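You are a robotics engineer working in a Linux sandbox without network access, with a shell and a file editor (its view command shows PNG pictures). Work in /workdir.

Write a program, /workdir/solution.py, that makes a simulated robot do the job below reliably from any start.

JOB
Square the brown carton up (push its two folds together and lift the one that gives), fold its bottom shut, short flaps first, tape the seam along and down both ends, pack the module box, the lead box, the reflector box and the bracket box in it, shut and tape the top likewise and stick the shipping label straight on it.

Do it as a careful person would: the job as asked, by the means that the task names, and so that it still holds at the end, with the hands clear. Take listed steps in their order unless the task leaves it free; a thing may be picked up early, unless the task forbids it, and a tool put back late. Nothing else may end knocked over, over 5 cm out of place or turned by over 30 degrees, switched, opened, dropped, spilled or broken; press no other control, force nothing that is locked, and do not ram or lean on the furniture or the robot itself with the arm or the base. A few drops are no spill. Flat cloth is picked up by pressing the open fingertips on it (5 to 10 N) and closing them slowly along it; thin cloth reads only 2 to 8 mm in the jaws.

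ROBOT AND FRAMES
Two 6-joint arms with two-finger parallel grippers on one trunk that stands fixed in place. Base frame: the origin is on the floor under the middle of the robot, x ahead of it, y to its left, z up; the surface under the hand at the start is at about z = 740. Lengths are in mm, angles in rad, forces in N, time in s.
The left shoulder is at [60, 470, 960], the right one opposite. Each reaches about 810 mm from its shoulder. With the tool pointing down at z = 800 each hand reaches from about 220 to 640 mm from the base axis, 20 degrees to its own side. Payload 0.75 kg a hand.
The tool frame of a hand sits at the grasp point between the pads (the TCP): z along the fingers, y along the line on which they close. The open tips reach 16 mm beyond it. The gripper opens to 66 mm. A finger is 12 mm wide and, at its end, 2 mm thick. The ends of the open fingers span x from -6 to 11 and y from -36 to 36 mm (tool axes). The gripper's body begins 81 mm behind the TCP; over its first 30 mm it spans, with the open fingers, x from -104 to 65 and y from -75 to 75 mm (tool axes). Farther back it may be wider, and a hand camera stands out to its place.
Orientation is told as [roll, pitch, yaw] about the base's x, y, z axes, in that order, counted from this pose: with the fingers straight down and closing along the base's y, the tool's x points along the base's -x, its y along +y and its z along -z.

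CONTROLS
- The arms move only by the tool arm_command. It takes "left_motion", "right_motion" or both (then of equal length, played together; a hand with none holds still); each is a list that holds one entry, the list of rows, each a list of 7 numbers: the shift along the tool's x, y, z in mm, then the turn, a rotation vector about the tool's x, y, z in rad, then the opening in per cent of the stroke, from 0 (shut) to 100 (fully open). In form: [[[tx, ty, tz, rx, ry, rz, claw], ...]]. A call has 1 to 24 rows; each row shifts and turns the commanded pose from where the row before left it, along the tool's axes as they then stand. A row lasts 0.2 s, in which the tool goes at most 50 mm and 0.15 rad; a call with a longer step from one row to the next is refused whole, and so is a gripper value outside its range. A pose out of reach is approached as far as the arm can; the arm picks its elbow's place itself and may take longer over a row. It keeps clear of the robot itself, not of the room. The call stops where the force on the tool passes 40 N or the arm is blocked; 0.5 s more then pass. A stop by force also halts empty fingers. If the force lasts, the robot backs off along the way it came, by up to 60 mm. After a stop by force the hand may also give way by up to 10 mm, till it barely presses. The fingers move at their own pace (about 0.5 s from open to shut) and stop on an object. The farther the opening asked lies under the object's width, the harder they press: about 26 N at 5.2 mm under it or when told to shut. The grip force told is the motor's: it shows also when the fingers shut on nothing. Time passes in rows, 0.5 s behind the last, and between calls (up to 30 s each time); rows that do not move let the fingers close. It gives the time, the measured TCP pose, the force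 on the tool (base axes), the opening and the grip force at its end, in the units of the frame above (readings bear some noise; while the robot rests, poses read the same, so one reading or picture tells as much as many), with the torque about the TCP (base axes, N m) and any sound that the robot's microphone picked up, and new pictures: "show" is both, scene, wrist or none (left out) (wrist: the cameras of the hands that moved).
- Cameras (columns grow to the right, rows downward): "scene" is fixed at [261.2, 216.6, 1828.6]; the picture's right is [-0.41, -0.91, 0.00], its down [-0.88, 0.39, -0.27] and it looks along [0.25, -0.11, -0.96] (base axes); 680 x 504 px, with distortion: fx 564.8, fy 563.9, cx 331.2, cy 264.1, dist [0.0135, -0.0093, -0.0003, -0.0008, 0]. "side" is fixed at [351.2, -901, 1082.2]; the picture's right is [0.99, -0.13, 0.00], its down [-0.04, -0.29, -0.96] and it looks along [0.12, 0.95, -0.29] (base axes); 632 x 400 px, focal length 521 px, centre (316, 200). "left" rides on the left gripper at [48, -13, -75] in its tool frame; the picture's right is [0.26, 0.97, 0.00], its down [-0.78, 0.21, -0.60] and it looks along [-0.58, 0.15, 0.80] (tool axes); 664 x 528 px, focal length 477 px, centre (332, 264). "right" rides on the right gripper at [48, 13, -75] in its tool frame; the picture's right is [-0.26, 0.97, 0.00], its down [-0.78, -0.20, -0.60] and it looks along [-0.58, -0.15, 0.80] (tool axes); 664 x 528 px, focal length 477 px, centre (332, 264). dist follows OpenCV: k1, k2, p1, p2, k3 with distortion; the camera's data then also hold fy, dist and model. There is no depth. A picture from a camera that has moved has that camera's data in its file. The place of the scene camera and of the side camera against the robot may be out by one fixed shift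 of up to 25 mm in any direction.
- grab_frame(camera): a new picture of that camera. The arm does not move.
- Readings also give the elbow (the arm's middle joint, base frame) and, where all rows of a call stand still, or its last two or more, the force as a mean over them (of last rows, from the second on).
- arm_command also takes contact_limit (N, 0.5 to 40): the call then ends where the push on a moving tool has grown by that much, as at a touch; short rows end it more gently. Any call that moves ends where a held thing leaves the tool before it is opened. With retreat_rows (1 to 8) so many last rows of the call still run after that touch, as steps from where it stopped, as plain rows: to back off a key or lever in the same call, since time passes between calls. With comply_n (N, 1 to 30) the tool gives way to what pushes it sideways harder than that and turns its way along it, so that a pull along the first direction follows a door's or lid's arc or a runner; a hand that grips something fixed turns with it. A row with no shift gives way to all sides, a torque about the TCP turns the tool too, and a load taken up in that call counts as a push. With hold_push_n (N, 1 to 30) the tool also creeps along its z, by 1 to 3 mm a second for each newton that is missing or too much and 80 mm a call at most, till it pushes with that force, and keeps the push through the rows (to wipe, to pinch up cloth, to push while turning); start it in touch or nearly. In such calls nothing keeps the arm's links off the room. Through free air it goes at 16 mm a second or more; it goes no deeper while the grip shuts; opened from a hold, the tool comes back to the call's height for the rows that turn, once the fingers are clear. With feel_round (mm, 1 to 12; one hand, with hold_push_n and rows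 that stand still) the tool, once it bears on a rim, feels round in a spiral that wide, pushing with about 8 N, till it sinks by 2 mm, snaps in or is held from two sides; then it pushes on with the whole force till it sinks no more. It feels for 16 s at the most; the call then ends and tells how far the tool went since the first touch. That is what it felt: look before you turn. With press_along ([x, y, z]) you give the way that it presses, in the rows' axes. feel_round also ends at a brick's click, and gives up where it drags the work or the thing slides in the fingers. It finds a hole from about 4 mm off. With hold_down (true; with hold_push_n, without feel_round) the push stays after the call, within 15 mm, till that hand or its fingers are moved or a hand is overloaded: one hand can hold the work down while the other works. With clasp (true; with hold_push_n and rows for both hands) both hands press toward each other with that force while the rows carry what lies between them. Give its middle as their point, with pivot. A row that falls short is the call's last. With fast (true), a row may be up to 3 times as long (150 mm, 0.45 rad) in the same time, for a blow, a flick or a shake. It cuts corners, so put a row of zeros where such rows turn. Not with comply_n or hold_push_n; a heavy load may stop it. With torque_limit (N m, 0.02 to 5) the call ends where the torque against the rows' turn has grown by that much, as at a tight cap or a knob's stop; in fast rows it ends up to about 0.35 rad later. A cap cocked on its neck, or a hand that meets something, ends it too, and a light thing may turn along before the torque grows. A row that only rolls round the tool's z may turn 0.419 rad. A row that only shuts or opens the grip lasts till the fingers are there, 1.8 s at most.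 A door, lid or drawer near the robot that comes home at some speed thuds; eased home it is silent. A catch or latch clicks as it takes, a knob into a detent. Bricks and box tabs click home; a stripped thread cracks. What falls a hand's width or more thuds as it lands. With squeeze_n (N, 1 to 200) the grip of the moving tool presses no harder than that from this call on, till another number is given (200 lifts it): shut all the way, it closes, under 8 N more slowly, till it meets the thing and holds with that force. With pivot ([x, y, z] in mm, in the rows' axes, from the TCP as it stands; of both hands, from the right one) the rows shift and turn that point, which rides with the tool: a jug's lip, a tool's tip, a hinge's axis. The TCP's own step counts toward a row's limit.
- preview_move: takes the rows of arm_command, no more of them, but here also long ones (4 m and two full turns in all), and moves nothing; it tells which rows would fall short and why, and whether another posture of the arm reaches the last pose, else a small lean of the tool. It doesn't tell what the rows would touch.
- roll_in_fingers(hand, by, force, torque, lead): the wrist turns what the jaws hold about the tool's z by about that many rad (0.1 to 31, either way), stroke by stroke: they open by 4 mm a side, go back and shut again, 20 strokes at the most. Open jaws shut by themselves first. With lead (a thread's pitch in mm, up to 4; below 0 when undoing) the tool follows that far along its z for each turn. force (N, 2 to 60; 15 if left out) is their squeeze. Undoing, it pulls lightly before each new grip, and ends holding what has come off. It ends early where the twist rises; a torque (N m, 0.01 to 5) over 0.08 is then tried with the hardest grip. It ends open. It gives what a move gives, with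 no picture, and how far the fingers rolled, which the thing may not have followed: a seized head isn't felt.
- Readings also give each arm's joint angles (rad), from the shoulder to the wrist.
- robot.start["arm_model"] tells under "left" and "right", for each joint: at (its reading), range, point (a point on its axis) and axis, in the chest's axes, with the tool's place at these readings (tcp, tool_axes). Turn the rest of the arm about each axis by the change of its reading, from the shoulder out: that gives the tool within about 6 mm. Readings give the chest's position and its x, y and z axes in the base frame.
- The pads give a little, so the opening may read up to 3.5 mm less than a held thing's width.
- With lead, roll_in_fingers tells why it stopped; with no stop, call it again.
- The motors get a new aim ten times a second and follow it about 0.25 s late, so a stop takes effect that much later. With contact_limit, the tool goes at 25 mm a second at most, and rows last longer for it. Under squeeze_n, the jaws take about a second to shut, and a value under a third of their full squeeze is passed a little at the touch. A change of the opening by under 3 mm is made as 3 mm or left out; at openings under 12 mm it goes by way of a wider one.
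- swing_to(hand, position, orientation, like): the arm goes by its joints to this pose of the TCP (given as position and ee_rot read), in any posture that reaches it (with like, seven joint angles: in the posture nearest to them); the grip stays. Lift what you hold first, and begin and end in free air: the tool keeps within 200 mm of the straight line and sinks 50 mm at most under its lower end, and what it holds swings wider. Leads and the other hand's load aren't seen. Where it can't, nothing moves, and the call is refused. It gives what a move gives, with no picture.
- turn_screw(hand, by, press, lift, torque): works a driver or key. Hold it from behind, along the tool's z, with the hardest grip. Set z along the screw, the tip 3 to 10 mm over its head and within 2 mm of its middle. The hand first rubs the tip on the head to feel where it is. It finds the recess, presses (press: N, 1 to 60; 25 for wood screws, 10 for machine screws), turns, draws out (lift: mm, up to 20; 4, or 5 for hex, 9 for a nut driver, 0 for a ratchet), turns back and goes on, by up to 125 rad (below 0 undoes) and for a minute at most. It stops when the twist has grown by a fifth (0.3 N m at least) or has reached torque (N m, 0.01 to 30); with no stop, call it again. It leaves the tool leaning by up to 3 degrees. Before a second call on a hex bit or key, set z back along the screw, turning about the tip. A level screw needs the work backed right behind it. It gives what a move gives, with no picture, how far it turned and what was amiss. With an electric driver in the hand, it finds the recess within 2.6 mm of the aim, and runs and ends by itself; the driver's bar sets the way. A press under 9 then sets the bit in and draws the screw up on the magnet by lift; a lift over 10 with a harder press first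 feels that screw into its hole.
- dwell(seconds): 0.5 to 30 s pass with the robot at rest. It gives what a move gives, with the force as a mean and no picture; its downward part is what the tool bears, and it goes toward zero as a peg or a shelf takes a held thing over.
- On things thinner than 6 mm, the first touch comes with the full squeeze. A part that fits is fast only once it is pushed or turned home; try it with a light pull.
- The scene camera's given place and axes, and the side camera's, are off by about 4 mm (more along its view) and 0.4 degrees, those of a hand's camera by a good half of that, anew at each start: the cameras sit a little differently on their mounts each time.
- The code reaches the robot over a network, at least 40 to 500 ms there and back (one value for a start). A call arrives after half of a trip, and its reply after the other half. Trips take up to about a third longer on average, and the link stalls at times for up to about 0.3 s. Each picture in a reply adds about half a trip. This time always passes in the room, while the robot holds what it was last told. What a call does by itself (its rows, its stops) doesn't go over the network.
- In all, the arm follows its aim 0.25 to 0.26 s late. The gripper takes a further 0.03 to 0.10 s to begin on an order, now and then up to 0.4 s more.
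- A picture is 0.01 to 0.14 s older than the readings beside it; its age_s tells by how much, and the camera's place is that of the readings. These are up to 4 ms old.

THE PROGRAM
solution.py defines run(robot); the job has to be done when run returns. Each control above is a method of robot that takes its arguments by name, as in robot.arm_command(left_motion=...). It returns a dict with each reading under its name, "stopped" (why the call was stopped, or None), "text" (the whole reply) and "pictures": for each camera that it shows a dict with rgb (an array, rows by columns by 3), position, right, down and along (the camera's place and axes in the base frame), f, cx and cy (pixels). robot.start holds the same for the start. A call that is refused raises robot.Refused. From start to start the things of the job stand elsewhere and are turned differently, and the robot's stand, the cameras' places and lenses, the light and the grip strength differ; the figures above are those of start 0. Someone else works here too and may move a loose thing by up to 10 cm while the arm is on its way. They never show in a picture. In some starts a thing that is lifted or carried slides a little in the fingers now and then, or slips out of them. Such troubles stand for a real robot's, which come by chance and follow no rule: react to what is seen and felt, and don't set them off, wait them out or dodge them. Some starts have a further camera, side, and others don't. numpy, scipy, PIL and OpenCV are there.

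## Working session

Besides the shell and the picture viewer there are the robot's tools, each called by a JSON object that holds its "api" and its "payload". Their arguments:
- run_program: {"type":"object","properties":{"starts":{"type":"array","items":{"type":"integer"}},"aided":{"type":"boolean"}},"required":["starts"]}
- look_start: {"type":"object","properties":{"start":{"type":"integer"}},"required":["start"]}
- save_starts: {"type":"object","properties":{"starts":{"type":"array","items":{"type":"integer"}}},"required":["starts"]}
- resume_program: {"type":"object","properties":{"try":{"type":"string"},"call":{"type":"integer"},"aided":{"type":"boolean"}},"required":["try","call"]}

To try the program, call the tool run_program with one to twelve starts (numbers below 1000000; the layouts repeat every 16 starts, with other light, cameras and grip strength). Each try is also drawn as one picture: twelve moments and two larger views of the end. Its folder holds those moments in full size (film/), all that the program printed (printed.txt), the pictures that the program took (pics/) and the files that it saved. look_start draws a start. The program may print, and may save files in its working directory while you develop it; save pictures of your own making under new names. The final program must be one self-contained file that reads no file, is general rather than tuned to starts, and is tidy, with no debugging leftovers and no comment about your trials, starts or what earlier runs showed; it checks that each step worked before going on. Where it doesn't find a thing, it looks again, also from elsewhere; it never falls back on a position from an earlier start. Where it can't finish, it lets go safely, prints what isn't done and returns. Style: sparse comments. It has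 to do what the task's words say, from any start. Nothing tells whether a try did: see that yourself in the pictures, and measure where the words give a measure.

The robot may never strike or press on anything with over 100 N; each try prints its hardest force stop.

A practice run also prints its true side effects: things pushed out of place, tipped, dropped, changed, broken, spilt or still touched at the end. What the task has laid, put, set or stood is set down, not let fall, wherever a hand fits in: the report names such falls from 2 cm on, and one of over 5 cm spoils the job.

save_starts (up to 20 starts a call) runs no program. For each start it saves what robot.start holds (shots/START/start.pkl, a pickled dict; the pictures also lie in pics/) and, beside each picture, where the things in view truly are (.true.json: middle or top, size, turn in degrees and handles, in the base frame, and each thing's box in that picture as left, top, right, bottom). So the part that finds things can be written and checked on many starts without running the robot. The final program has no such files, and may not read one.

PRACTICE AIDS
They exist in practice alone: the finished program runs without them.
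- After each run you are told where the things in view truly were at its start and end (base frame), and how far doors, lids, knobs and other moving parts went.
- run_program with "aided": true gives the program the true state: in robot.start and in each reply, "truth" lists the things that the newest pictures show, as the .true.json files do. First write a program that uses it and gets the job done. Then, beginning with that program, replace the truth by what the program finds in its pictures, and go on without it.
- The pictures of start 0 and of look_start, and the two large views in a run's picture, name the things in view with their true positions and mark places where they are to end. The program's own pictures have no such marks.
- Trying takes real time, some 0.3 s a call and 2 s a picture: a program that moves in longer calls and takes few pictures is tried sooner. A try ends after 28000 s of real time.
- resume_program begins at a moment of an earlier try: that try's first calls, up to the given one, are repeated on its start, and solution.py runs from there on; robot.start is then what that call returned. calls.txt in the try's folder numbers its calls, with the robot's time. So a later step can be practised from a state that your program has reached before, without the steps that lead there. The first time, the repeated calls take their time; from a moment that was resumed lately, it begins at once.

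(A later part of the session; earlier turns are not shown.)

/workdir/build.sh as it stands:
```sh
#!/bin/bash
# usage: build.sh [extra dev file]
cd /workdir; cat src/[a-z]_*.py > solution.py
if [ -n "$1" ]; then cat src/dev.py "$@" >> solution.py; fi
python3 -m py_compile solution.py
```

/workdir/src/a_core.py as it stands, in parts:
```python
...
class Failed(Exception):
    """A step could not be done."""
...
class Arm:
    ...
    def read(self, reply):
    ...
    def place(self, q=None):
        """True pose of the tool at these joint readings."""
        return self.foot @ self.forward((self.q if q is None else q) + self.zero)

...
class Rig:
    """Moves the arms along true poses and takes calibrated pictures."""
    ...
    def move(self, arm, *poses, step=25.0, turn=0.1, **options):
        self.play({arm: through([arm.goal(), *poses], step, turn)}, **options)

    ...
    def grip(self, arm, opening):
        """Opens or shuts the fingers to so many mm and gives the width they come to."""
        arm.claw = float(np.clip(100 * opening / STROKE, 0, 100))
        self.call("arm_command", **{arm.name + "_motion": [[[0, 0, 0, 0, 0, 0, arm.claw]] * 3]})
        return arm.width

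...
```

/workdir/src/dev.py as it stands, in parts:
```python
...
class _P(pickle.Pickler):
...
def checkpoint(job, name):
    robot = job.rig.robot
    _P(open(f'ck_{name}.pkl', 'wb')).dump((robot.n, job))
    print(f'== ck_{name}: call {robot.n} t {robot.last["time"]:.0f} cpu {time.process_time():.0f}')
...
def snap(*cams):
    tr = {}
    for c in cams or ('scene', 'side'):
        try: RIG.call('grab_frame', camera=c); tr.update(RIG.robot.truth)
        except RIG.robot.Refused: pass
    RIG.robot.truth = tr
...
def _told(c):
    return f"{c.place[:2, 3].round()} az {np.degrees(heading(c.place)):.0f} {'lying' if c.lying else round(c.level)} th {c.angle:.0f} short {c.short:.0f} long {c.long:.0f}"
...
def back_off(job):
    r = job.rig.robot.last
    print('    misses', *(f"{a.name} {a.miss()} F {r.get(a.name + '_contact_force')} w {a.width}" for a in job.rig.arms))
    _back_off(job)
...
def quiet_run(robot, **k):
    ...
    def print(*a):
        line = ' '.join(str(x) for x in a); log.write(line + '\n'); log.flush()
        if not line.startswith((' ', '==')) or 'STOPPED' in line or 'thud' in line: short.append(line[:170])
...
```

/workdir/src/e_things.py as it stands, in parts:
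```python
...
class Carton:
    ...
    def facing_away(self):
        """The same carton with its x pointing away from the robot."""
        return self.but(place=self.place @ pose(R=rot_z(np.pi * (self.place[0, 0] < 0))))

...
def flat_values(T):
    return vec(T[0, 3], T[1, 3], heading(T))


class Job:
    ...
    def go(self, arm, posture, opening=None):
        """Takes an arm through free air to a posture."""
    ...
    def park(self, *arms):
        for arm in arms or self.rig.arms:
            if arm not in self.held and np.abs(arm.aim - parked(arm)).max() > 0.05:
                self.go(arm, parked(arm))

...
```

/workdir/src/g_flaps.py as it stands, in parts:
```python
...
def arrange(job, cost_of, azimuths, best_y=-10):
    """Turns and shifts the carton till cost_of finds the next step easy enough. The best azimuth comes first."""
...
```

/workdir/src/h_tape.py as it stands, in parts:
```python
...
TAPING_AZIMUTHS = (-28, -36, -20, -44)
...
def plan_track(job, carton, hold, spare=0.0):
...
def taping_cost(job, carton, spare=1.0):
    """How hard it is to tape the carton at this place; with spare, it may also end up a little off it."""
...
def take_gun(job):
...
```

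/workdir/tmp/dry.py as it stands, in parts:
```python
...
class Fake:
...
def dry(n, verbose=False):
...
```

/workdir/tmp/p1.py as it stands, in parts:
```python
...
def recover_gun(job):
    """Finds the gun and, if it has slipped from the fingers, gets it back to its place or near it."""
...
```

```bash
cd /workdir && cat src/a_core.py src/b_room.py; cat tmp/dry.py; cat tmp/t1.py; ls tmp/gun_*
```

```text
"""Squares up, tapes, packs, shuts and labels the shipping carton with two soft arms."""
from contextlib import suppress
from itertools import combinations, product

import cv2
import numpy as np
from scipy.ndimage import gaussian_filter1d, map_coordinates
from scipy.optimize import least_squares
from scipy.spatial.transform import Rotation

TABLE = 740.0
EX, EY, EZ = np.eye(3)
DOWN = np.diag([-1.0, 1.0, -1.0])
rad = np.radians


class Failed(Exception):
    """A step could not be done."""


def check(condition, trouble):
    if not condition:
        raise Failed(trouble)


# ---------------------------------------------------------------- geometry

def vec(*values):
    return np.array(values, float)


def unit(v):
    return np.asarray(v, float) / np.linalg.norm(v)


def wrap(angle, period=2 * np.pi):
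    return (angle + period / 2) % period - period / 2


def rot_x(a):
    c, s = np.cos(a), np.sin(a)
    return np.array([[1, 0, 0], [0, c, -s], [0, s, c]])


def rot_y(a):
    c, s = np.cos(a), np.sin(a)
    return np.array([[c, 0, s], [0, 1, 0], [-s, 0, c]])


def rot_z(a):
    c, s = np.cos(a), np.sin(a)
    return np.array([[c, -s, 0], [s, c, 0], [0, 0, 1]])


def from_rotvec(v):
    return cv2.Rodrigues(np.array(v, float))[0]


def to_rotvec(R):
    return Rotation.from_matrix(R).as_rotvec()


def pose(p=(0, 0, 0), R=np.eye(3)):
    T = np.eye(4)
    T[:3, :3], T[:3, 3] = R, p
    return T


def inv(T):
    return pose(-T[:3, :3].T @ T[:3, 3], T[:3, :3].T)


def apply(T, points):
    return np.asarray(points, float) @ T[:3, :3].T + T[:3, 3]


def shifted(T, d):
    return pose(T[:3, 3] + d, T[:3, :3])


def nudged(T, x):
    """T moved by x[:3] and turned about its own origin by x[3:], both in base axes."""
    return pose(T[:3, 3] + x[:3], from_rotvec(x[3:6]) @ T[:3, :3])


def planar(x, y, yaw, z=TABLE):
    return pose((x, y, z), rot_z(yaw))


def heading(T):
    return np.arctan2(T[1, 0], T[0, 0])


def azimuth_of(direction):
    return np.degrees(np.arctan2(direction[1], direction[0]))


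def blend(A, B, t):
    turn = to_rotvec(A[:3, :3].T @ B[:3, :3])
    return pose(A[:3, 3] + t * (B[:3, 3] - A[:3, 3]), A[:3, :3] @ from_rotvec(t * turn))


def apart(A, B):
    return np.linalg.norm(A[:3, 3] - B[:3, 3]), np.linalg.norm(to_rotvec(A[:3, :3].T @ B[:3, :3]))


def tool_axes(along, across):
    """Tool orientation with the fingers along `along`, closing as near along `across` as can be."""
    z = unit(along)
    x = unit(np.cross(across, z))
    return np.column_stack([x, np.cross(z, x), z])


def line(A, B, step=20.0, turn=0.09):
    """Poses from A (left out) to B."""
    d, a = apart(A, B)
    n = max(1, int(np.ceil(max(d / step, a / turn))))
    return [blend(A, B, (k + 1) / n) for k in range(n)]


def through(poses, step=20.0, turn=0.09):
    return [T for A, B in zip(poses, poses[1:]) for T in line(A, B, step, turn)]


# ---------------------------------------------------------------- arms

UPPER, FORE, HAND, CRANK = 305.9, 300.0, 199.7, 0.1974
LOW = vec(-3.054, -1.815, 0.035, -3.054, -1.832, -3.054)
HIGH = vec(3.054, 1.221, 3.106, 3.054, 2.199, 3.054)
STROKE = 66.0
TIP = vec(3, 0, 16)
# mass (kg) of upper arm, forearm, wrist and hand
MASSES = (0.8, 0.85, 0.15, 0.75)
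# joint stiffness in N m per rad
STIFFNESS = vec(155, 210, 300, 80, 120, 30)


def margin(q):
    return min((q - LOW).min(), (HIGH - q).min())


class Arm:
    """Kinematics of one arm, its calibration, and what it was last told."""

    def __init__(self, name, start):
        self.name = name
        self.side = 1 if name == "left" else -1
        model = start["arm_model"][name]
        self.shoulder = vec(*model["point"][1]) + start["chest position"]
        self.calibrate(np.zeros(18))
        self.read(start)
        self.q = np.delete(model["at"], 2)
        self.aim, self.way, self.trim = self.q.copy(), np.zeros(6), np.zeros(6)
        self.told = self.forward(self.q)
        self.claw = 100.0
        self.load = []
        self.carried = np.zeros((0, 3))
        self.mount = inv(self.told) @ camera_pose(start["pictures"][name])

    def calibrate(self, x):
        """x: joint zeros, shift and turn of the arm's foot, shift and turn of its camera."""
        self.zero = x[:6]
        self.foot = pose(self.shoulder + x[6:9], from_rotvec(x[9:12])) @ pose(-self.shoulder)
        self.lens = pose(x[12:15], from_rotvec(x[15:18]))

    def read(self, reply):
        self.q = np.delete(reply[self.name + "_joint angles"], 2)
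        R = Rotation.from_euler("xyz", reply[self.name + "_ee_rot"]).as_matrix() @ DOWN
        for q in self.backward(pose(reply[self.name + "_position"], R)):
            if np.abs(wrap(q - self.q)).max() < 0.05:
                self.q = self.q + wrap(q - self.q)
        self.width, self.squeeze = reply[self.name + "_gripper_width"], reply[self.name + "_gripper_force"]
        self.force = vec(*reply[self.name + "_contact_force"])

    def links(self, q):
        """Joint axes, elbow, wrist and tool orientation of the nominal arm."""
        m = -self.side
        A = rot_z(m * q[0])
        B = A @ rot_y(q[1] + q[2])
        C = B @ rot_z(m * q[3])
        R = C @ rot_y(q[4]) @ rot_z(m * q[5])
        elbow = self.shoulder + UPPER * (A @ rot_y(q[1] + CRANK))[:, 2]
        axes = np.array([m * EZ, A[:, 1], A[:, 1], m * B[:, 2], C[:, 1], m * R[:, 2]])
        return axes, elbow, elbow + FORE * B[:, 2], R

    def forward(self, q):
        _, _, wrist, R = self.links(q)
        return pose(wrist + HAND * R[:, 2], R)

    def backward(self, T):
        m = -self.side
        d = T[:3, 3] - HAND * T[:3, 2] - self.shoulder
        c = (d @ d - UPPER ** 2 - FORE ** 2) / (2 * UPPER * FORE)
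        if abs(c) > 1:
            return []
        bend = np.arccos(c)
        lean = np.arctan2(np.hypot(d[0], d[1]), d[2]) - np.arctan2(FORE * np.sin(bend), UPPER + FORE * c)
        yaw = np.arctan2(d[1], d[0])
        M = (rot_z(yaw) @ rot_y(lean + bend)).T @ T[:3, :3]
        return [vec(m * yaw, lean - CRANK, bend + CRANK, m * np.arctan2(s * M[1, 2], s * M[0, 2]),
                    s * np.arccos(np.clip(M[2, 2], -1, 1)), m * np.arctan2(s * M[2, 1], -s * M[2, 0]))
                for s in (1, -1)]

    def place(self, q=None):
        """True pose of the tool at these joint readings."""
        return self.foot @ self.forward((self.q if q is None else q) + self.zero)

    def goal(self):
        return self.place(self.aim)

    def miss(self):
        """How far the fingertips rest from their aim."""
        return apply(self.place(), TIP) - apply(self.goal(), TIP)

    def postures(self, T):
        return [q - self.zero for q in self.backward(inv(self.foot) @ T)]

    def solve(self, T, near):
        """The joint readings for a true pose that go on from `near`; None if out of reach."""
        found = [near + wrap(q - near) for q in self.postures(T)]
        if not found:
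            return None
        q = min(found, key=lambda q: np.abs(q - near).sum())
        # At the wrist's dead point the forearm need not roll.
        roll = (q[3] - near[3]) * (abs(q[4]) < 0.05)
        return q + (0, 0, 0, -roll, q[4] * (np.cos(roll) - 1), roll)

    def torque(self, q, force, point, first=5):
        """Joint torques (N m) from a force at a point carried by joint `first`."""
        axes, elbow, wrist, _ = self.links(q)
        centres = np.array([self.shoulder, self.shoulder, elbow, wrist, wrist, wrist])
        t = (axes * np.cross(point - centres, force)).sum(1) / 1000
        t[first + 1:] = 0
        return t

    def lag(self, q, way):
        """How far each joint rests from its command, by gravity and by friction against `way`."""
        _, elbow, wrist, R = self.links(q)
        centres = (0.3 * self.shoulder + 0.7 * elbow, 0.4 * elbow + 0.6 * wrist,
                   wrist + 40 * R[:, 2], wrist + R @ (-12, 0, 100))
        t = sum(self.torque(q, -9.81 * m * EZ, c, j) for m, c, j in zip(MASSES, centres, (1, 2, 4, 5)))
        sag = vec(0, 0.23 + 0.145 * t[1], 0.25, 0.57 * t[3], 0.47 * t[4], 0)
        return rad(sag - way * vec(0.19, 0.51 + 0.078 * t[1], 0.52, 0.2, 0.25, 0.22))

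    def command_for(self, q, load=()):
        """Takes q as the next aim and gives the angles to tell; a load is (force, point in the tool)."""
        self.way = np.clip(self.way + (q - self.aim) / rad(0.07), -1, 1)
        self.aim = q
        T = self.forward(q)
        bend = sum(self.torque(q, f, apply(T, p)) for f, p in (*self.load, *load)) / STIFFNESS
        told = q - self.lag(q, self.way) - bend + self.trim
        return np.clip(told, LOW + vec(0, 0, CRANK + 0.03, 0, 0, 0), HIGH)


def camera_pose(picture):
    return pose(picture["position"], Rotation.from_matrix(
        np.column_stack([picture["right"], picture["down"], picture["along"]])).as_matrix())


class Rig:
    """Moves the arms along true poses and takes calibrated pictures."""

    def __init__(self, robot):
        self.robot = robot
        self.left, self.right = Arm("left", robot.start), Arm("right", robot.start)
        self.arms = (self.left, self.right)
        self.scene_error = np.zeros(6)
        self.white = {}
        self.heard = ""

    def call(self, name, **arguments):
        reply = getattr(self.robot, name)(**arguments)
        self.heard += " ".join(row for row in reply["text"].splitlines() if row.startswith("heard"))
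        if "left_position" in reply:
            for arm in self.arms:
                arm.read(reply)
        return reply

    def other(self, arm):
        return self.right if arm is self.left else self.left

    def swing(self, arm, q):
        """A move through free air to these joint readings; False if the robot refuses it."""
        before = arm.aim, arm.way, arm.trim
        arm.trim = np.zeros(6)
        told = arm.command_for(q)
        T = arm.forward(told)
        try:
            reply = self.call("swing_to", hand=arm.name, position=T[:3, 3].tolist(),
                              orientation=Rotation.from_matrix(T[:3, :3] @ DOWN).as_euler("xyz").tolist(),
                              like=np.insert(told, 2, 0).tolist())
        except self.robot.Refused:
            arm.aim, arm.way, arm.trim = before
            return False
        arm.told = T
        if reply["stopped"]:
            self.resume(arm)
            raise Failed(reply["stopped"])
        return True

    def resume(self, arm):
        """After a stop, the command lies where the tool has got to."""
        arm.aim, arm.way, arm.trim = arm.q.copy(), np.zeros(6), np.zeros(6)
        arm.told = arm.forward(arm.q)

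    def play(self, paths, openings=None, loads=None, **options):
        """Plays true poses, a row each, on one arm or both. openings and loads go by arm and row."""
        n = max(len(path) for path in paths.values())
        told = {}
        for arm, path in paths.items():
            qs = [arm.aim]
            for T in list(path) + [path[-1]] * (n - len(path)):
                q = arm.solve(T, qs[-1])
                if q is None or margin(q) < -0.03:
                    raise Failed(f"the {arm.name} hand cannot reach {T[:3, 3].round()}")
                qs.append(q)
            told[arm] = qs[1:]
        for arm, qs in told.items():
            extra = (loads or {}).get(arm, [()] * n)
            told[arm] = [arm.forward(arm.command_for(q, e)) for q, e in zip(qs, extra)]
        rows = {arm: [] for arm in paths}
        for k in range(n):
            steps = [apart(arm.told, told[arm][k]) for arm in paths]
            parts = max(1, int(np.ceil(max(max(d / 48, a / 0.145) for d, a in steps))))
            for arm in paths:
                begin = arm.told
                if openings:
                    arm.claw = float(min(100, 100 * openings[arm][k] / STROKE))
                for j in range(parts):
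                    T = blend(begin, told[arm][k], (j + 1) / parts)
                    D = inv(arm.told) @ T
                    rows[arm].append([*D[:3, 3].tolist(), *to_rotvec(D[:3, :3]).tolist(), arm.claw])
                    arm.told = T
        total = len(next(iter(rows.values())))
        size = int(np.ceil(total / np.ceil(total / 24)))
        for k in range(0, total, size):
            reply = self.call("arm_command", **{arm.name + "_motion": [r[k:k + size]] for arm, r in rows.items()}, **options)
            if reply["stopped"]:
                for arm in paths:
                    self.resume(arm)
                raise Failed(reply["stopped"])

    def move(self, arm, *poses, step=25.0, turn=0.1, **options):
        self.play({arm: through([arm.goal(), *poses], step, turn)}, **options)

    def wait(self, seconds):
        for _ in range(int(np.ceil(seconds / 30))):
            self.call("dwell", seconds=min(seconds, 30))

    def grip(self, arm, opening):
        """Opens or shuts the fingers to so many mm and gives the width they come to."""
        arm.claw = float(np.clip(100 * opening / STROKE, 0, 100))
        self.call("arm_command", **{arm.name + "_motion": [[[0, 0, 0, 0, 0, 0, arm.claw]] * 3]})
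        return arm.width

    def settle(self, *arms, within=1.5, rounds=3):
        """Trims the commands till the free arms rest on their aims."""
        for _ in range(rounds):
            off = [arm for arm in arms if apart(arm.place(), arm.goal())[0] > within]
            if not off:
                break
            for arm in off:
                error = arm.aim - arm.q
                arm.trim = arm.trim + np.clip(error, -0.06, 0.06) * np.abs(arm.way)
                arm.way = np.where(np.abs(error) > rad(0.04), np.sign(error), arm.way)
            self.play({arm: [arm.goal()] for arm in off})

    def look(self, arm=None):
        """A picture from an arm's camera or, with no arm, from the scene camera."""
        name = arm.name if arm else "scene"
        picture = self.call("grab_frame", camera=name)["pictures"][name]
        view = View(picture, self.white.get(name), arm)
        if arm:
            view.q = arm.solve(arm.foot @ view.T @ inv(arm.mount), arm.q)
            view.q = arm.q if view.q is None else view.q + arm.zero
            view.T = arm.place(view.q) @ arm.lens @ arm.mount
        else:
            view.T = nudged(view.T, self.scene_error)
        return view


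# ---------------------------------------------------------------- room to move

RING = np.array([(np.cos(a), np.sin(a)) for a in rad(np.arange(7.5, 360, 15))])


def beyond(a, b):
    """The signed distance from a corner, given the distances from its two sides."""
    return np.where((a > 0) & (b > 0), np.sqrt(a * a + b * b), np.maximum(a, b))


class Solid:
    """A box about the origin of T, its upright edges rounded off by `radius`."""

    def __init__(self, T, size, radius=0.0):
        self.T, self.size, self.radius = T, vec(*size), radius

    def corners(self):
        ring = RING if self.radius else RING[3::6]
        ring = np.sign(ring) * (self.size[:2] / 2 - self.radius) + self.radius * ring
        return apply(self.T, [(x, y, z * self.size[2] / 2) for z in (-1, 1) for x, y in ring])
< truncated lines 402-435 >
...     t = back / 66
        for x in (-3 - 23 * t, 3, 9 + 18 * t):
            for y in (opening / 2 + 8 * t, opening / 2 + 2.5 + 27 * t):
                points += [(x, y, 16 - back), (x, -y, 16 - back)]
    return np.array(points)


OPEN_HAND, SHUT_HAND = (np.vstack([BODY, finger_points(opening)]) for opening in (STROKE, 0))


def room(poses, points, solids):
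    """The least distance between the solids and these points of a tool at these poses."""
    return float(distances(solids, np.vstack([apply(T, points) for T in poses])).min())


def tip_at(point, R, tip=TIP):
    """The tool pose that has this tip at this point."""
    return pose(vec(*point) - R @ tip, R)


def posture_for(arm, poses, near=None, bend=0):
    """The posture at the first pose from which the arm passes through them all with most to spare; bend: the wrist's sign."""
    best = (-1.0, None)
    for first in arm.postures(poses[0]):
        q, spare = first, 1.0 if bend * first[4] >= 0 else -1.0
        for T in poses:
            last, q = q, arm.solve(T, q)
            if q is None:
                spare = -1.0
                break
            spare = min(spare, margin(q), 0.6 * (q[2] - 0.33), 0.7 - np.abs(q - last).max(),
                        0.09 + abs(q[4]) * (q[4] * last[4] > 0))
        if near is not None:
            way = np.abs(first - near).sum()
            spare = max(spare - 0.01 * way, min(spare - 0.04, 0.0) - 0.001 * way)
        if spare > best[0]:
            best = (spare, first)
    return best


def lean(azimuth, tilt):
    """A direction `tilt` degrees off straight down, toward `azimuth` degrees."""
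    a, t = rad(azimuth), rad(tilt)
    return vec(np.sin(t) * np.cos(a), np.sin(t) * np.sin(a), -np.cos(t))


def stance(azimuth, tilt, roll=0.0):
    """Tool axes for a leaning hand; with no roll its fingers lie side by side, the camera underneath."""
    return tool_axes(lean(azimuth, tilt), vec(-np.sin(rad(azimuth)), np.cos(rad(azimuth)), 0)) @ rot_z(rad(roll))


def touch(point, normal, R, out=0.0):
    """The pose in which shut fingertips meet a face at this point."""
    return tip_at(point + normal * (out + np.abs(normal @ R)[:2] @ (6, 2.25)), R)


def rate(arm, options, points, solids, enough=20.0, moving=(), bend=0):
    """Of (cost, poses, tag) options, the one that the arm passes best: its whole cost, tag and first posture."""
    ranked = []
    for cost, poses, tag in options:
        if np.linalg.norm(np.array(poses)[:, :3] @ (0, 0, -HAND, 1) - arm.shoulder, axis=1).max() > UPPER + FORE + 10:
            continue
        clear = min(room(poses, points, solids), room(poses, OPEN_HAND, [PLATE]),
                    *(room([T], points, there) for T, there in zip(poses, moving)))
        if clear > 4:
            ranked.append((cost + 2 * max(0.0, 1 - clear / enough) ** 2, poses, tag))
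    best = None
    for cost, poses, tag in sorted(ranked, key=lambda option: option[0]):
        if best and cost > best[0]:
            break
        spare, q = posture_for(arm, poses[:1] + through(poses, 20, 0.15), arm.aim, bend)
        cost += 3 * max(0.0, 1 - spare / 0.25) ** 2
        if spare > -0.02 and (best is None or cost < best[0]):
            best = (cost, tag, q)
    check(best, f"the {arm.name} hand finds no way to get there")
    return best


def choose(*arguments):
    return rate(*arguments)[1:]


def cheapest(plan, candidates, tried=30):
    """Of (least cost, candidate) pairs, the result of the plan that costs least; plan gives (cost, result)."""
    best, trouble = None, Failed("there is no room")
    for least, candidate in sorted(candidates, key=lambda pair: pair[0])[:tried]:
        if best and least > best[0] - 0.2:
            break
        try:
            cost, result = plan(candidate)
        except Failed as why:
            trouble = why
            continue
        if best is None or least + cost < best[0]:
            best = (least + cost, result)
    if best is None:
        raise trouble
    return best[1]


def hand_solids(T, opening):
    return [Solid(T @ pose((3, 0, 2)), (26, opening + 20, 28)), Solid(T @ pose((0, 0, -42)), (54, opening + 56, 64)),
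            Solid(T @ pose((0, 0, -86)), (44, 154, 26)), Solid(T @ pose((44, 0, -83)), (44, 50, 24)),
            Solid(T @ pose((-50, 0, -117)), (122, 48, 42)), Solid(T @ pose((0, 0, -165)), (70, 70, 110), 20)]


def arm_solids(arm):
    _, elbow, wrist, _ = arm.links(arm.aim)
    fore = pose((elbow + wrist) / 2, tool_axes(wrist - elbow, vec(0.3, 1, 0.1)))
    upper = pose((elbow + arm.shoulder) / 2, tool_axes(elbow - arm.shoulder, vec(0.3, 1, 0.1)))
    return [Solid(fore, (70, 70, FORE + 50), 30), Solid(upper, (80, 80, UPPER + 50), 30),
            *hand_solids(arm.goal(), arm.width)]


def clearance(arm, q, points, solids):
    """The least room that the hand, what it carries and the forearm have in this posture."""
    _, elbow, wrist, R = arm.links(q + arm.zero)
    P = np.vstack([points @ R.T + wrist + HAND * R[:, 2], np.linspace(elbow, wrist, 7)])
    least = distances(solids, apply(arm.foot, P))
    return min(least[:-7].min(), least[-7:].min() - 38)


def displaced(arm, q, shift, back=0.0):
    found = arm.solve(shifted(arm.place(q) @ pose((0, 0, -back)), shift), q)
    fits = found is not None and margin(found) > 0 and found[2] > min(0.65, q[2] - 0.02) and np.abs(found - q).max() < 1.2
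    return found if fits else None


def escape(arm, q, room_at, want):
    """Postures that lead from q out of a tight place by its widest passage."""
    steps = [tuple(d) for d in block((-1, 1), (-1, 1), (0, 1), 1.1)]
    ahead, seen = [(room_at(q), room_at(q), (0, 0, 0), [q])], {(0, 0, 0)}
    while ahead and len(seen) < 900:
        ahead.sort(key=lambda node: node[0] + 0.1 * node[1])
        least, here, cell, way = ahead.pop()
        if here >= want:
            return way
        for near in {tuple(np.add(cell, step)) for step in steps} - seen:
            seen.add(near)
            found = displaced(arm, q, 12 * vec(*near))
            there = 0 if found is None else room_at(found)
            if there > min(6, least - 2) and found is not None:
                ahead.append((min(least, there), there, near, way + [found]))
    return [q]


def route(arm, start, goal, room_at, want, tries):
    """Postures that lead from start to goal by straight joint moves with room to spare, or None."""
    def tool(q):
        return arm.forward(q)[:3, 3]

    ends = [(tool(q), min(room_at(q), want) - 4) for q in (start, goal)]

    def free(a, b):
        n = 2 + int(np.abs((b - a) * (620, 620, 500, 200, 250, 110)).sum() / 35)
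        for t in sorted(np.linspace(0, 1, n), key=lambda t: abs(t - 0.5)):
            q = a + t * (b - a)
            if room_at(q) < min([want] + [least + 0.15 * np.linalg.norm(tool(q) - p) for p, least in ends]):
                return False
        return True

    if free(start, goal):
        return [goal]
    lifts = [(60, 0), (0, 70), (120, 30), (60, 110), (200, 60), (280, 110)]
    outs, ins = ([end] + [q for q in (displaced(arm, end, up * EZ, back) for up, back in lifts) if q is not None and free(end, q)]
                 for end in (start, goal))
    pairs = sorted(((i, j) for i in range(len(outs)) for j in range(len(ins))), key=sum)
    for i, j in pairs[1:]:
        if free(outs[i], ins[j]):
            return [outs[i]] * (i > 0) + [ins[j]] * (j > 0) + [goal]
    rng = np.random.default_rng(0)
    for _ in range(tries):
        a, b = outs[rng.integers(len(outs))], ins[rng.integers(len(ins))]
        via = a + rng.uniform(0.2, 0.8, 6) * (b - a) + rng.normal(0, 0.3, 6) - vec(0, 0.3, 0, 0, 0, 0)
        if margin(via) > 0.05 and via[2] > 0.65 and free(a, via) and free(via, b):
            return [a, via, b, goal]
    return None


def glide(rig, arm, goal):
    """Goes to a posture by rows, squarely across the wrist's dead point where that lies between. Tells whether it gets there."""
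    stops = [arm.aim, goal]
    if arm.aim[4] * goal[4] < 0:
        middle = arm.aim + (goal - arm.aim) * arm.aim[4] / (arm.aim[4] - goal[4])
        stops[1:1] = [middle + np.copysign(0.15, q[4]) * np.eye(6)[4] for q in stops]
    elif abs(arm.aim[4]) < 0.15:
        stops[1:1] = [arm.aim + np.copysign(0.15, goal[4]) * np.eye(6)[4]]
    rig.play({arm: [arm.place(q) for a, b in zip(stops, stops[1:])
                    for q in np.linspace(a, b, 2 + int(np.abs(b - a).max() / 0.1))[1:]]})
    if np.abs(arm.q - goal).max() < 0.4:
        return True
    rig.resume(arm)
    return False


def travel(rig, arm, goal, solids, level=False):
    """Takes the arm through free air to a posture, if need be with its fingers level. Tells whether it gets there."""
    points = np.vstack([BODY, finger_points(max(arm.width, arm.claw * STROKE / 100)), arm.carried])
    other = arm_solids(rig.other(arm))
    solids = [*solids, PLATE, TOP, *other]
    check(clearance(arm, goal, points, other) > 0, f"the other arm is in the {arm.name} arm's way")

    def room_at(q):
        return min(clearance(arm, q, points, solids), 400 * (0.36 - level * abs(arm.links(q)[3][2, 2])))

    for loose, want, tries in ((-1e3, 28, 0), (40, 28, 150), (40, 12, 250)):
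        out, into = (escape(arm, q, room_at, loose) for q in (arm.aim, goal))
        way = route(arm, out[-1], into[-1], room_at, want, tries)
        if way:
            break
    check(way, f"the {arm.name} arm finds no free way")
    if out[1:]:
        rig.play({arm: [arm.place(q) for q in out[1:]]})
    for q in way:
        first = arm.aim
        n = int(np.ceil(np.abs((q - first) * (1, 1, 1, 0.6, 0.8, 0.3)).max() / 0.7 - 1e-3))
        for k in range(1, n + 1):
            between = first + (q - first) * k / n
            if k < n and abs(between[4]) < 0.15:
                between[4] = np.copysign(0.15, between[4])
            if not (rig.swing(arm, between) or glide(rig, arm, between)):
                return False
    if into[1:]:
        rig.play({arm: [arm.place(q) for q in into[-2::-1]]})
    return True
# kinematic dry run with perfect perception: python3 tmp/dry.py layouts...
import sys
exec(open('/workdir/tmp/lib.py').read())
TR = pickle.load(open('/workdir/tmp/layouts.pkl', 'rb'))
class Fake:
    class Refused(Exception): pass
    def __init__(s, n): s.start = pickle.load(open(f'/workdir/shots/{n}/start.pkl', 'rb')); s.t = 0; s.calls = 0
    def reply(s, **k):
        r = dict(time=s.t, stopped=None, text='heard: rip', pictures={}, truth=[])
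        for a in RIG.arms:
            T = a.forward(a.aim); r[a.name + '_position'] = T[:3, 3]; r[a.name + '_ee_rot'] = Rotation.from_matrix(T[:3, :3] @ DOWN).as_euler('xyz'); r[a.name + '_joint angles'] = np.insert(a.aim, 2, 0)
            w = 0
            for name, P in list(JOB.places.items()):
                if name == 'tape gun' and np.linalg.norm(apply(P, (-39, -18, 0)) - T[:3, 3]) < 15: w = 22
                if name in BOXES and distances([Solid(P, JOB.sizes[name])], T[:3, 3])[0] < 8 and s.open[a.name]: w = np.abs(T[:3, 1] @ P[:3, :3]) @ JOB.sizes[name]
            if a in JOB.held: w = a.width
            r[a.name + '_gripper_width'] = max(a.claw * .66, w); r[a.name + '_gripper_force'] = 26; r[a.name + '_contact_force'] = r[a.name + '_ft_torque'] = [0, 0, 0]
            s.open[a.name] = r[a.name + '_gripper_width'] > 10
        s.calls += 1
        return r
    open = dict(left=True, right=True); truth = {}
    arm_command = swing_to = dwell = grab_frame = reply
def fake_survey(job, *expected, free=(), wanted=()):
    job.park()
    c = job.carton
    if c.lying and c.angle > 30: c.angle = 45.0
    if 'drawn' in vars(job): job.places[job.drawn[0]] = job.drawn[1]; del job.drawn
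Job.survey = fake_survey; Job.glance = lambda job: None
Job.sight = lambda *a: True; Job.still_there = lambda *a: (1, 1)
Job.sight_carton = lambda job, view, expected, *a, **k: expected[0]
Rig.look = lambda *a: None
tape_on = lambda *a: np.ones(3)
def seam_taped(job):
    job.n_seam = getattr(job, 'n_seam', 0) + 1
    return 0.0 if job.n_seam == 3 else 1.0
seen_inside = lambda *a: True
sight_label = lambda job, T: T
sight_roller = lambda job, **k: None
press_wall = lambda *a: (12, 7, 0)
Job.look_in_hand = lambda *a: None
_draw = draw_near
def draw_near(job, name):
    B = job.places[name]; job.drawn = (name, shifted(B, -75 * unit((B[:3, 3] - job.rig.left.shoulder) * (1, 1, 0)))); print('   (draw near)', name); _draw(job, name)
_slide, _take = slide_gun, take_box
def slide_gun(job, T): print('   (slide gun)', (flat_values(T) * (1, 1, 57.3)).round()); _slide(job, T)
_pb = Job.put_back
def put_back(job, arm):
    name = job.held[arm][0]; _pb(job, arm)
    if name != 'tape gun': print('   (aside)', name, (flat_values(job.places[name]) * (1, 1, 57.3)).round())
Job.put_back = put_back
def dry(n, verbose=False):
    global RIG, JOB
    robot = Fake(n % 16); RIG = Rig(robot); JOB = job = Job(RIG); L = TR[n]
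    job.edge, job.board, job.carton = L['edge'], planar(*L['board']), Carton(planar(*L['carton']), angle=2.0, lying=True)
    job.span = L['span']; job.places = {k: v.copy() for k, v in L['places'].items()}; job.feeder = job.places['label']; job.gun_home = job.places['tape gun']
    for a in RIG.arms: RIG.swing(a, parked(a))
    out = []
    for k, step in list(enumerate(FLAT_STEPS))[2:]:
        t = time.process_time(); c = robot.calls
        try: step[0](job, *step[1:])
        except Failed as e:
            print(n, 'FAILED', k, step[0].__name__, step[1:], e, [f'{f.name}:{f.lineno}' for f in traceback.extract_tb(e.__traceback__)][1:], _told(job.carton)); return job
        if verbose: print(' ', k, step[0].__name__, f'{time.process_time() - t:.1f}s {robot.calls - c} calls', _told(job.carton))
    stand_back(job)
    print(n, 'ok', robot.calls, 'calls', _told(job.carton), {k[:3]: v[:2, 3].round() for k, v in job.packed.items()})
    return job
if __name__ == '__main__':
    ns = [int(a) for a in sys.argv[1:]] or range(16)
    for n in ns: dry(n, len(ns) == 1); sys.stdout.flush()
exec(open('/workdir/tmp/lib.py').read())
ims=[]
for run,ck in (('117_start73','ck_06_dropped'),('117_start74','ck_06_dropped'),('117_start83','ck_06_dropped'),('117_start75','ck_06_dropped'),('112_start55','ck_failed'),('118_start84','ck_19_return_gun')):
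    job=restore(None,f'{run}/{ck}.pkl')
    for a in job.rig.arms: a.aim=parked(a); a.q=a.aim
    v=load_view(job,sorted(glob.glob(f'/workdir/runs/{run}/pics/*scene.png'))[-1])
    job.places.pop('tape gun',None); t=time.time()
    ok=job.sight(v,'tape gun'); T=job.places.get('tape gun')
    print(run,ok,T is not None and (flat_values(T)*(1,1,57.3),T[2,2].round(2),'end',apply(T,HANDLE_END)),f'{time.time()-t:.1f}s','edge',job.edge,'board',flat_values(job.board))
    ims.append(overlay(v,gun_solids(T)) if ok else bgr(v.rgb))
    if ok: keep(f'/workdir/tmp/gun_{run}',job)
show(ims,3,0.75)
tmp/gun_112_start55.pkl
tmp/gun_117_start73.pkl
tmp/gun_117_start74.pkl
tmp/gun_117_start83.pkl
tmp/gun_118_start84.pkl
```

```bash
cd /workdir && cat > tmp/t2.py <<'EOF'
import sys
src=open('/workdir/tmp/dry.py').read().split("if __name__")[0]
exec(src)
_pinch=pinch_gun
def pinch_gun(job, grasp, posture):
    job.go(job.rig.right, posture, 50); job.rig.move(job.rig.right, grasp); return 50
for run in sys.argv[1:]:
    class U(pickle.Unpickler):
        def persistent_load(self, k): return robot if k == 'robot' else globals()[k[4:]]
    robot=Fake(0)
    _,job=U(open(f'/workdir/tmp/gun_{run}.pkl','rb')).load()
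    JOB=job; RIG=job.rig; job.gun_dropped=True; job.held={}
    for a in RIG.arms: a.carried=np.zeros((0,3)); a.load=[]
    def tell(): T=job.places['tape gun']; return (flat_values(T)*(1,1,57.3)).round(), T[2,2].round(2)
    print(run,'gun',*tell(),'home',(flat_values(job.gun_home)*(1,1,57.3)).round(),'carton',_told(job.carton))
    _ss=survey_seam
    def survey_seam(job,**k): job.park(); print('   now',*tell())
    t=time.time()
    try: recover_gun(job); print('  RECOVERED',f'{time.time()-t:.1f}s')
    except Failed as e: print('  NOT',e,f'{time.time()-t:.1f}s')
EOF
python3 tmp/t2.py 112_start55 117_start73 117_start74 117_start83 2>&1 | grep -v misses | cut -c1-200
```

```text
112_start55 gun [ 577. -197.   75.] -1.0 home [ 482. -305.  -10.] carton [403.  -8.] az -39 103 th 90 short 88 long 77
   now [ 577. -197.   75.] -1.0
slide home: the gun lies another way up
Traceback (most recent call last):
  File "/workdir/src/g_zgun.py", line 117, in recover_gun
    move(job)
    ~~~~^^^^^
  File "/workdir/src/g_zgun.py", line 89, in slide_home
    slide_to_best(job, [(apart(T, job.gun_home)[0] / 100, T) for T in gun_places(job)])
    ~~~~~~~~~~~~~^^^^^^^^^^^^^^^^^^^^^^^^^^^^^^^^^^^^^^^^^^^^^^^^^^^^^^^^^^^^^^^^^^^^^^
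  File "/workdir/src/g_zgun.py", line 85, in slide_to_best
    slide_gun(job, cheapest(lambda T: (plan_slide(job, job.carton, T)[0], T), candidates, 80))
                   ~~~~~~~~^^^^^^^^^^^^^^^^^^^^^^^^^^^^^^^^^^^^^^^^^^^^^^^^^^^^^^^^^^^^^^^^^^
  File "/workdir/src/b_room.py", line 152, in cheapest
    raise trouble
  File "/workdir/src/b_room.py", line 145, in cheapest
    cost, result = plan(candidate)
                   ~~~~^^^^^^^^^^^
  File "/workdir/src/g_zgun.py", line 85, in <lambda>
    slide_gun(job, cheapest(lambda T: (plan_slide(job, job.carton, T)[0], T), candidates, 80))
                                       ~~~~~~~~~~^^^^^^^^^^^^^^^^^^^^
  File "/workdir/src/e_zhandle.py", line 98, in plan_slide
    check(here[2, :3] @ target[2, :3] > 0.9, "the gun lies another way up")
    ~~~~~^^^^^^^^^^^^^^^^^^^^^^^^^^^^^^^^^^^^^^^^^^^^^^^^^^^^^^^^^^^^^^^^^^
  File "/workdir/src/a_core.py", line 23, in check
    raise Failed(trouble)
Failed: the gun lies another way up

During handling of the above exception, another exception occurred:

Traceback (most recent call last):
  File "/workdir/tmp/t2.py", line 19, in <module>
    try: recover_gun(job); print('  RECOVERED',f'{time.time()-t:.1f}s')
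         ~~~~~~~~~~~^^^^^
  File "/workdir/src/g_zgun.py", line 121, in recover_gun
    back_off(job)
    ~~~~~~~~^^^^^
  File "/workdir/src/dev.py", line 89, in back_off
    r = job.rig.robot.last
        ^^^^^^^^^^^^^^^^^^
AttributeError: 'NoneType' object has no attribute 'last'
```

```bash
cd /workdir && nproc && (for g in "0 1 2 3" "4 5 6 7" "8 9 10 11" "12 13 14 15"; do python3 tmp/dry.py $g > tmp/dry_$(echo $g | cut -d' ' -f1).txt 2>&1 & done; wait); cat tmp/dry_0.txt tmp/dry_4.txt tmp/dry_8.txt tmp/dry_12.txt | cut -c1-170
```

```text
2
   (slide gun) [ 500. -300.    0.]
   (slide gun) [ 470. -245.   14.]
0 ok 573 calls [387. -10.] az -36 103 th 90 short 88 long 90 {'mod': array([ 0., 44.]), 'lea': array([  0., -36.]), 'ref': array([  0., -30.]), 'bra': array([  0., -30.])
   (aside) lead box [ 364.  520. -116.]
1 ok 540 calls [397. -10.] az -36 103 th 90 short 88 long 90 {'mod': array([ 0., 44.]), 'lea': array([  0., -36.]), 'ref': array([  0., -30.]), 'bra': array([  0., -30.])
2 ok 550 calls [399. -10.] az -36 103 th 90 short 88 long 90 {'mod': array([ 0., 44.]), 'lea': array([  0., -36.]), 'ref': array([  0., -30.]), 'bra': array([  0., -30.])
3 ok 554 calls [363.  14.] az -28 103 th 90 short 88 long 90 {'mod': array([ 0., 44.]), 'lea': array([  0., -36.]), 'ref': array([  0., -30.]), 'bra': array([  0., -30.])
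   (draw near) lead box
   (draw near) lead box
4 ok 573 calls [403. -10.] az -36 103 th 90 short 88 long 90 {'mod': array([ 0., 44.]), 'lea': array([  0., -36.]), 'ref': array([  0., -30.]), 'bra': array([  0., -30.])
   (aside) lead box [480. 560. -24.]
   (draw near) reflector box
5 ok 592 calls [363.  14.] az -28 103 th 90 short 88 long 90 {'mod': array([ 0., 44.]), 'lea': array([  0., -36.]), 'ref': array([  0., -30.]), 'bra': array([  0., -30.])
6 ok 570 calls [399. -10.] az -36 103 th 90 short 88 long 90 {'mod': array([ 0., 44.]), 'lea': array([  0., -36.]), 'ref': array([  0., -30.]), 'bra': array([  0., -30.])
7 ok 520 calls [381. -10.] az -28 103 th 90 short 88 long 90 {'mod': array([ 0., 44.]), 'lea': array([  0., -36.]), 'ref': array([  0., -30.]), 'bra': array([  0., -30.])
   (draw near) lead box
   (aside) lead box [418. 400.  91.]
8 ok 619 calls [391. -10.] az -36 103 th 90 short 88 long 90 {'mod': array([ 0., 44.]), 'lea': array([  0., -36.]), 'ref': array([  0., -30.]), 'bra': array([  0., -30.])
9 ok 553 calls [399. -10.] az -36 103 th 90 short 88 long 90 {'mod': array([ 0., 44.]), 'lea': array([  0., -36.]), 'ref': array([  0., -30.]), 'bra': array([  0., -30.])
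   (slide gun) [ 440. -420.    0.]
   (slide gun) [ 413. -384.   -3.]
10 ok 592 calls [399. -10.] az -36 103 th 90 short 88 long 90 {'mod': array([ 0., 44.]), 'lea': array([  0., -36.]), 'ref': array([  0., -30.]), 'bra': array([  0., -30.]
11 ok 555 calls [401. -10.] az -36 103 th 90 short 88 long 90 {'mod': array([ 0., 44.]), 'lea': array([  0., -36.]), 'ref': array([  0., -30.]), 'bra': array([  0., -30.]
12 ok 551 calls [397. -10.] az -36 103 th 90 short 88 long 90 {'mod': array([ 0., 44.]), 'lea': array([  0., -36.]), 'ref': array([  0., -30.]), 'bra': array([  0., -30.]
13 ok 571 calls [399. -10.] az -36 103 th 90 short 88 long 90 {'mod': array([ 0., 44.]), 'lea': array([  0., -36.]), 'ref': array([  0., -30.]), 'bra': array([  0., -30.]
14 ok 548 calls [397. -10.] az -36 103 th 90 short 88 long 90 {'mod': array([ 0., 44.]), 'lea': array([  0., -36.]), 'ref': array([  0., -30.]), 'bra': array([  0., -30.]
15 ok 551 calls [399. -10.] az -36 103 th 90 short 88 long 90 {'mod': array([ 0., 44.]), 'lea': array([  0., -36.]), 'ref': array([  0., -30.]), 'bra': array([  0., -30.]
```

```bash
cd /workdir && sed -i 's/^_pinch=pinch_gun/back_off=_back_off\n_pinch=pinch_gun/' tmp/t2.py && python3 tmp/t2.py 112_start55 117_start73 117_start74 117_start83 2>&1 | grep -v misses | cut -c1-200
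```

```text
112_start55 gun [ 577. -197.   75.] -1.0 home [ 482. -305.  -10.] carton [403.  -8.] az -39 103 th 90 short 88 long 77
   now [ 577. -197.   75.] -1.0
slide home: the gun lies another way up
Traceback (most recent call last):
  File "/workdir/tmp/t2.py", line 20, in <module>
    try: recover_gun(job); print('  RECOVERED',f'{time.time()-t:.1f}s')
         ~~~~~~~~~~~^^^^^
  File "/workdir/src/g_zgun.py", line 117, in recover_gun
    move(job)
    ~~~~^^^^^
  File "/workdir/src/g_zgun.py", line 47, in relay_gun
    pinch_gun(job, way[0], posture)
    ~~~~~~~~~^^^^^^^^^^^^^^^^^^^^^^
  File "/workdir/tmp/t2.py", line 7, in pinch_gun
    job.go(job.rig.right, posture, 50); job.rig.move(job.rig.right, grasp); return 50
    ~~~~~~^^^^^^^^^^^^^^^^^^^^^^^^^^^^
  File "/workdir/src/e_things.py", line 201, in go
    self.rig.grip(arm, opening)
    ~~~~~~~~~~~~~^^^^^^^^^^^^^^
  File "/workdir/src/a_core.py", line 353, in grip
    self.call("arm_command", **{arm.name + "_motion": [[[0, 0, 0, 0, 0, 0, arm.claw]] * 3]})
    ~~~~~~~~~^^^^^^^^^^^^^^^^^^^^^^^^^^^^^^^^^^^^^^^^^^^^^^^^^^^^^^^^^^^^^^^^^^^^^^^^^^^^^^^
  File "/workdir/src/a_core.py", line 272, in call
    reply = getattr(self.robot, name)(**arguments)
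            ~~~~~~~^^^^^^^^^^^^^^^^^^
AttributeError: 'NoneType' object has no attribute 'arm_command'
```

```bash
cd /workdir && sed -i 's/JOB=job; RIG=job.rig;/JOB=job; RIG=job.rig; RIG.robot=robot;/' tmp/t2.py && python3 tmp/t2.py 112_start55 117_start73 117_start74 117_start83 2>&1 | grep -v misses | cut -c1-200
```

```text
112_start55 gun [ 577. -197.   75.] -1.0 home [ 482. -305.  -10.] carton [403.  -8.] az -39 103 th 90 short 88 long 77
   now [ 577. -197.   75.] -1.0
slide home: the gun lies another way up
   now [ 440. -300.    0.] 1.0
  RECOVERED 0.5s
117_start73 gun [ 706. -339.  149.] 0.0 home [ 427. -308.    1.] carton [402. -15.] az -36 177 th 90 short 88 long 50
   now [ 706. -339.  149.] 0.0
topple gun: there is no room to lay the gun over
draw gun: the right hand finds no way to get there
   now [ 706. -339.  149.] 0.0
topple gun: there is no room to lay the gun over
draw gun: the right hand finds no way to get there
   now [ 706. -339.  149.] 0.0
topple gun: there is no room to lay the gun over
draw gun: the right hand finds no way to get there
   now [ 706. -339.  149.] 0.0
topple gun: there is no room to lay the gun over
draw gun: the right hand finds no way to get there
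   now [ 706. -339.  149.] 0.0
topple gun: there is no room to lay the gun over
draw gun: the right hand finds no way to get there
   now [ 706. -339.  149.] 0.0
topple gun: there is no room to lay the gun over
draw gun: the right hand finds no way to get there
   now [ 706. -339.  149.] 0.0
topple gun: there is no room to lay the gun over
draw gun: the right hand finds no way to get there
  NOT the tape gun cannot be got back 5.5s
117_start74 gun [ 618. -430.  112.] 0.0 home [ 410. -388.   -3.] carton [382. -14.] az -32 177 th 90 short 88 long 50
   now [ 618. -430.  112.] 0.0
topple gun: there is no room to lay the gun over
   (slide gun) [ 418. -310.   42.]
   now [ 418. -310.   42.] 0.0
   now [ 470. -367.   21.] 1.0
   (slide gun) [ 410. -388.   -3.]
   now [ 410. -388.   -3.] 1.0
  RECOVERED 1.2s
117_start83 gun [ 492. -211.  170.] 0.0 home [ 491. -173.    4.] carton [401.   8.] az -37 177 th 90 short 88 long 50
   now [ 492. -211.  170.] 0.0
topple gun: there is no room to lay the gun over
   (slide gun) [ 492. -371.  100.]
   now [ 492. -371.  100.] 0.0
   now [ 568. -357.   79.] 1.0
   (slide gun) [ 500. -360.    0.]
   now [ 500. -360.    0.] 1.0
  RECOVERED 0.9s
```

```bash
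cd /workdir && cat > tmp/drop2.py <<'EOF'
def run(robot):
    seed = int(abs(robot.start['pictures']['scene']['position'][0]) * 1000) % 9973
    def then(job):
        rig = job.rig; rng = np.random.default_rng(seed); when = rng.choice([1, 1, 2, 2, 3]); count = [0]; _call = Rig.call
        recover_gun(job)
        try: taping_cost(job, job.carton, 0)
        except Failed: arrange(job, lambda carton: taping_cost(job, carton), TAPING_AZIMUTHS)
        job.carton = job.carton.facing_away()
        take_gun(job)
        def call(rig, name, **k):
            if rig.right in job.held and name in ('swing_to', 'arm_command') and count[0] is not None:
                count[0] += 1
                if count[0] >= when:
                    count[0] = None; print('DROP at', when, 'TCP', rig.right.place()[:3, 3])
                    _call(rig, 'arm_command', right_motion=[[[0, 0, 0, 0, 0, 0, 100]] * 6]); _call(rig, 'arm_command', right_motion=[[[0, 0, 0, 0, 0, 0, 0]] * 3])
                    raise Failed('the held thing left the tool')
            return _call(rig, name, **k)
        Rig.call = call
        try:
            job.go(rig.right, plan_track(job, job.carton, job.held[rig.right][1])[1])
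            for _ in range(3): rig.grip(rig.right, 0)
        except Failed as e: print(e); back_off(job)
        try: job.park()
        except Failed as e: print('park', e)
        snap(); print('GUN', [(t['centre'], t['yaw'], t['tilt']) for k, t in rig.robot.truth.items() if 'gun' in k]); checkpoint(job, '06_dropped')
        try: recover_gun(job); survey_seam(job, wanted=['tape gun']); print('RECOVERED', flat_values(job.places['tape gun']) * (1, 1, 57.3), job.places['tape gun'][2, 2], 'home', flat_values(job.gun_home) * (1, 1, 57.3))
        except Failed as e: print('NOT RECOVERED', e, [f'{f.name}:{f.lineno}' for f in traceback.extract_tb(e.__traceback__)][1:])
        snap()
    quiet_run(robot, tries=3, until=6, then=then)
EOF
./build.sh tmp/drop2.py
```

```text
(no output)
```

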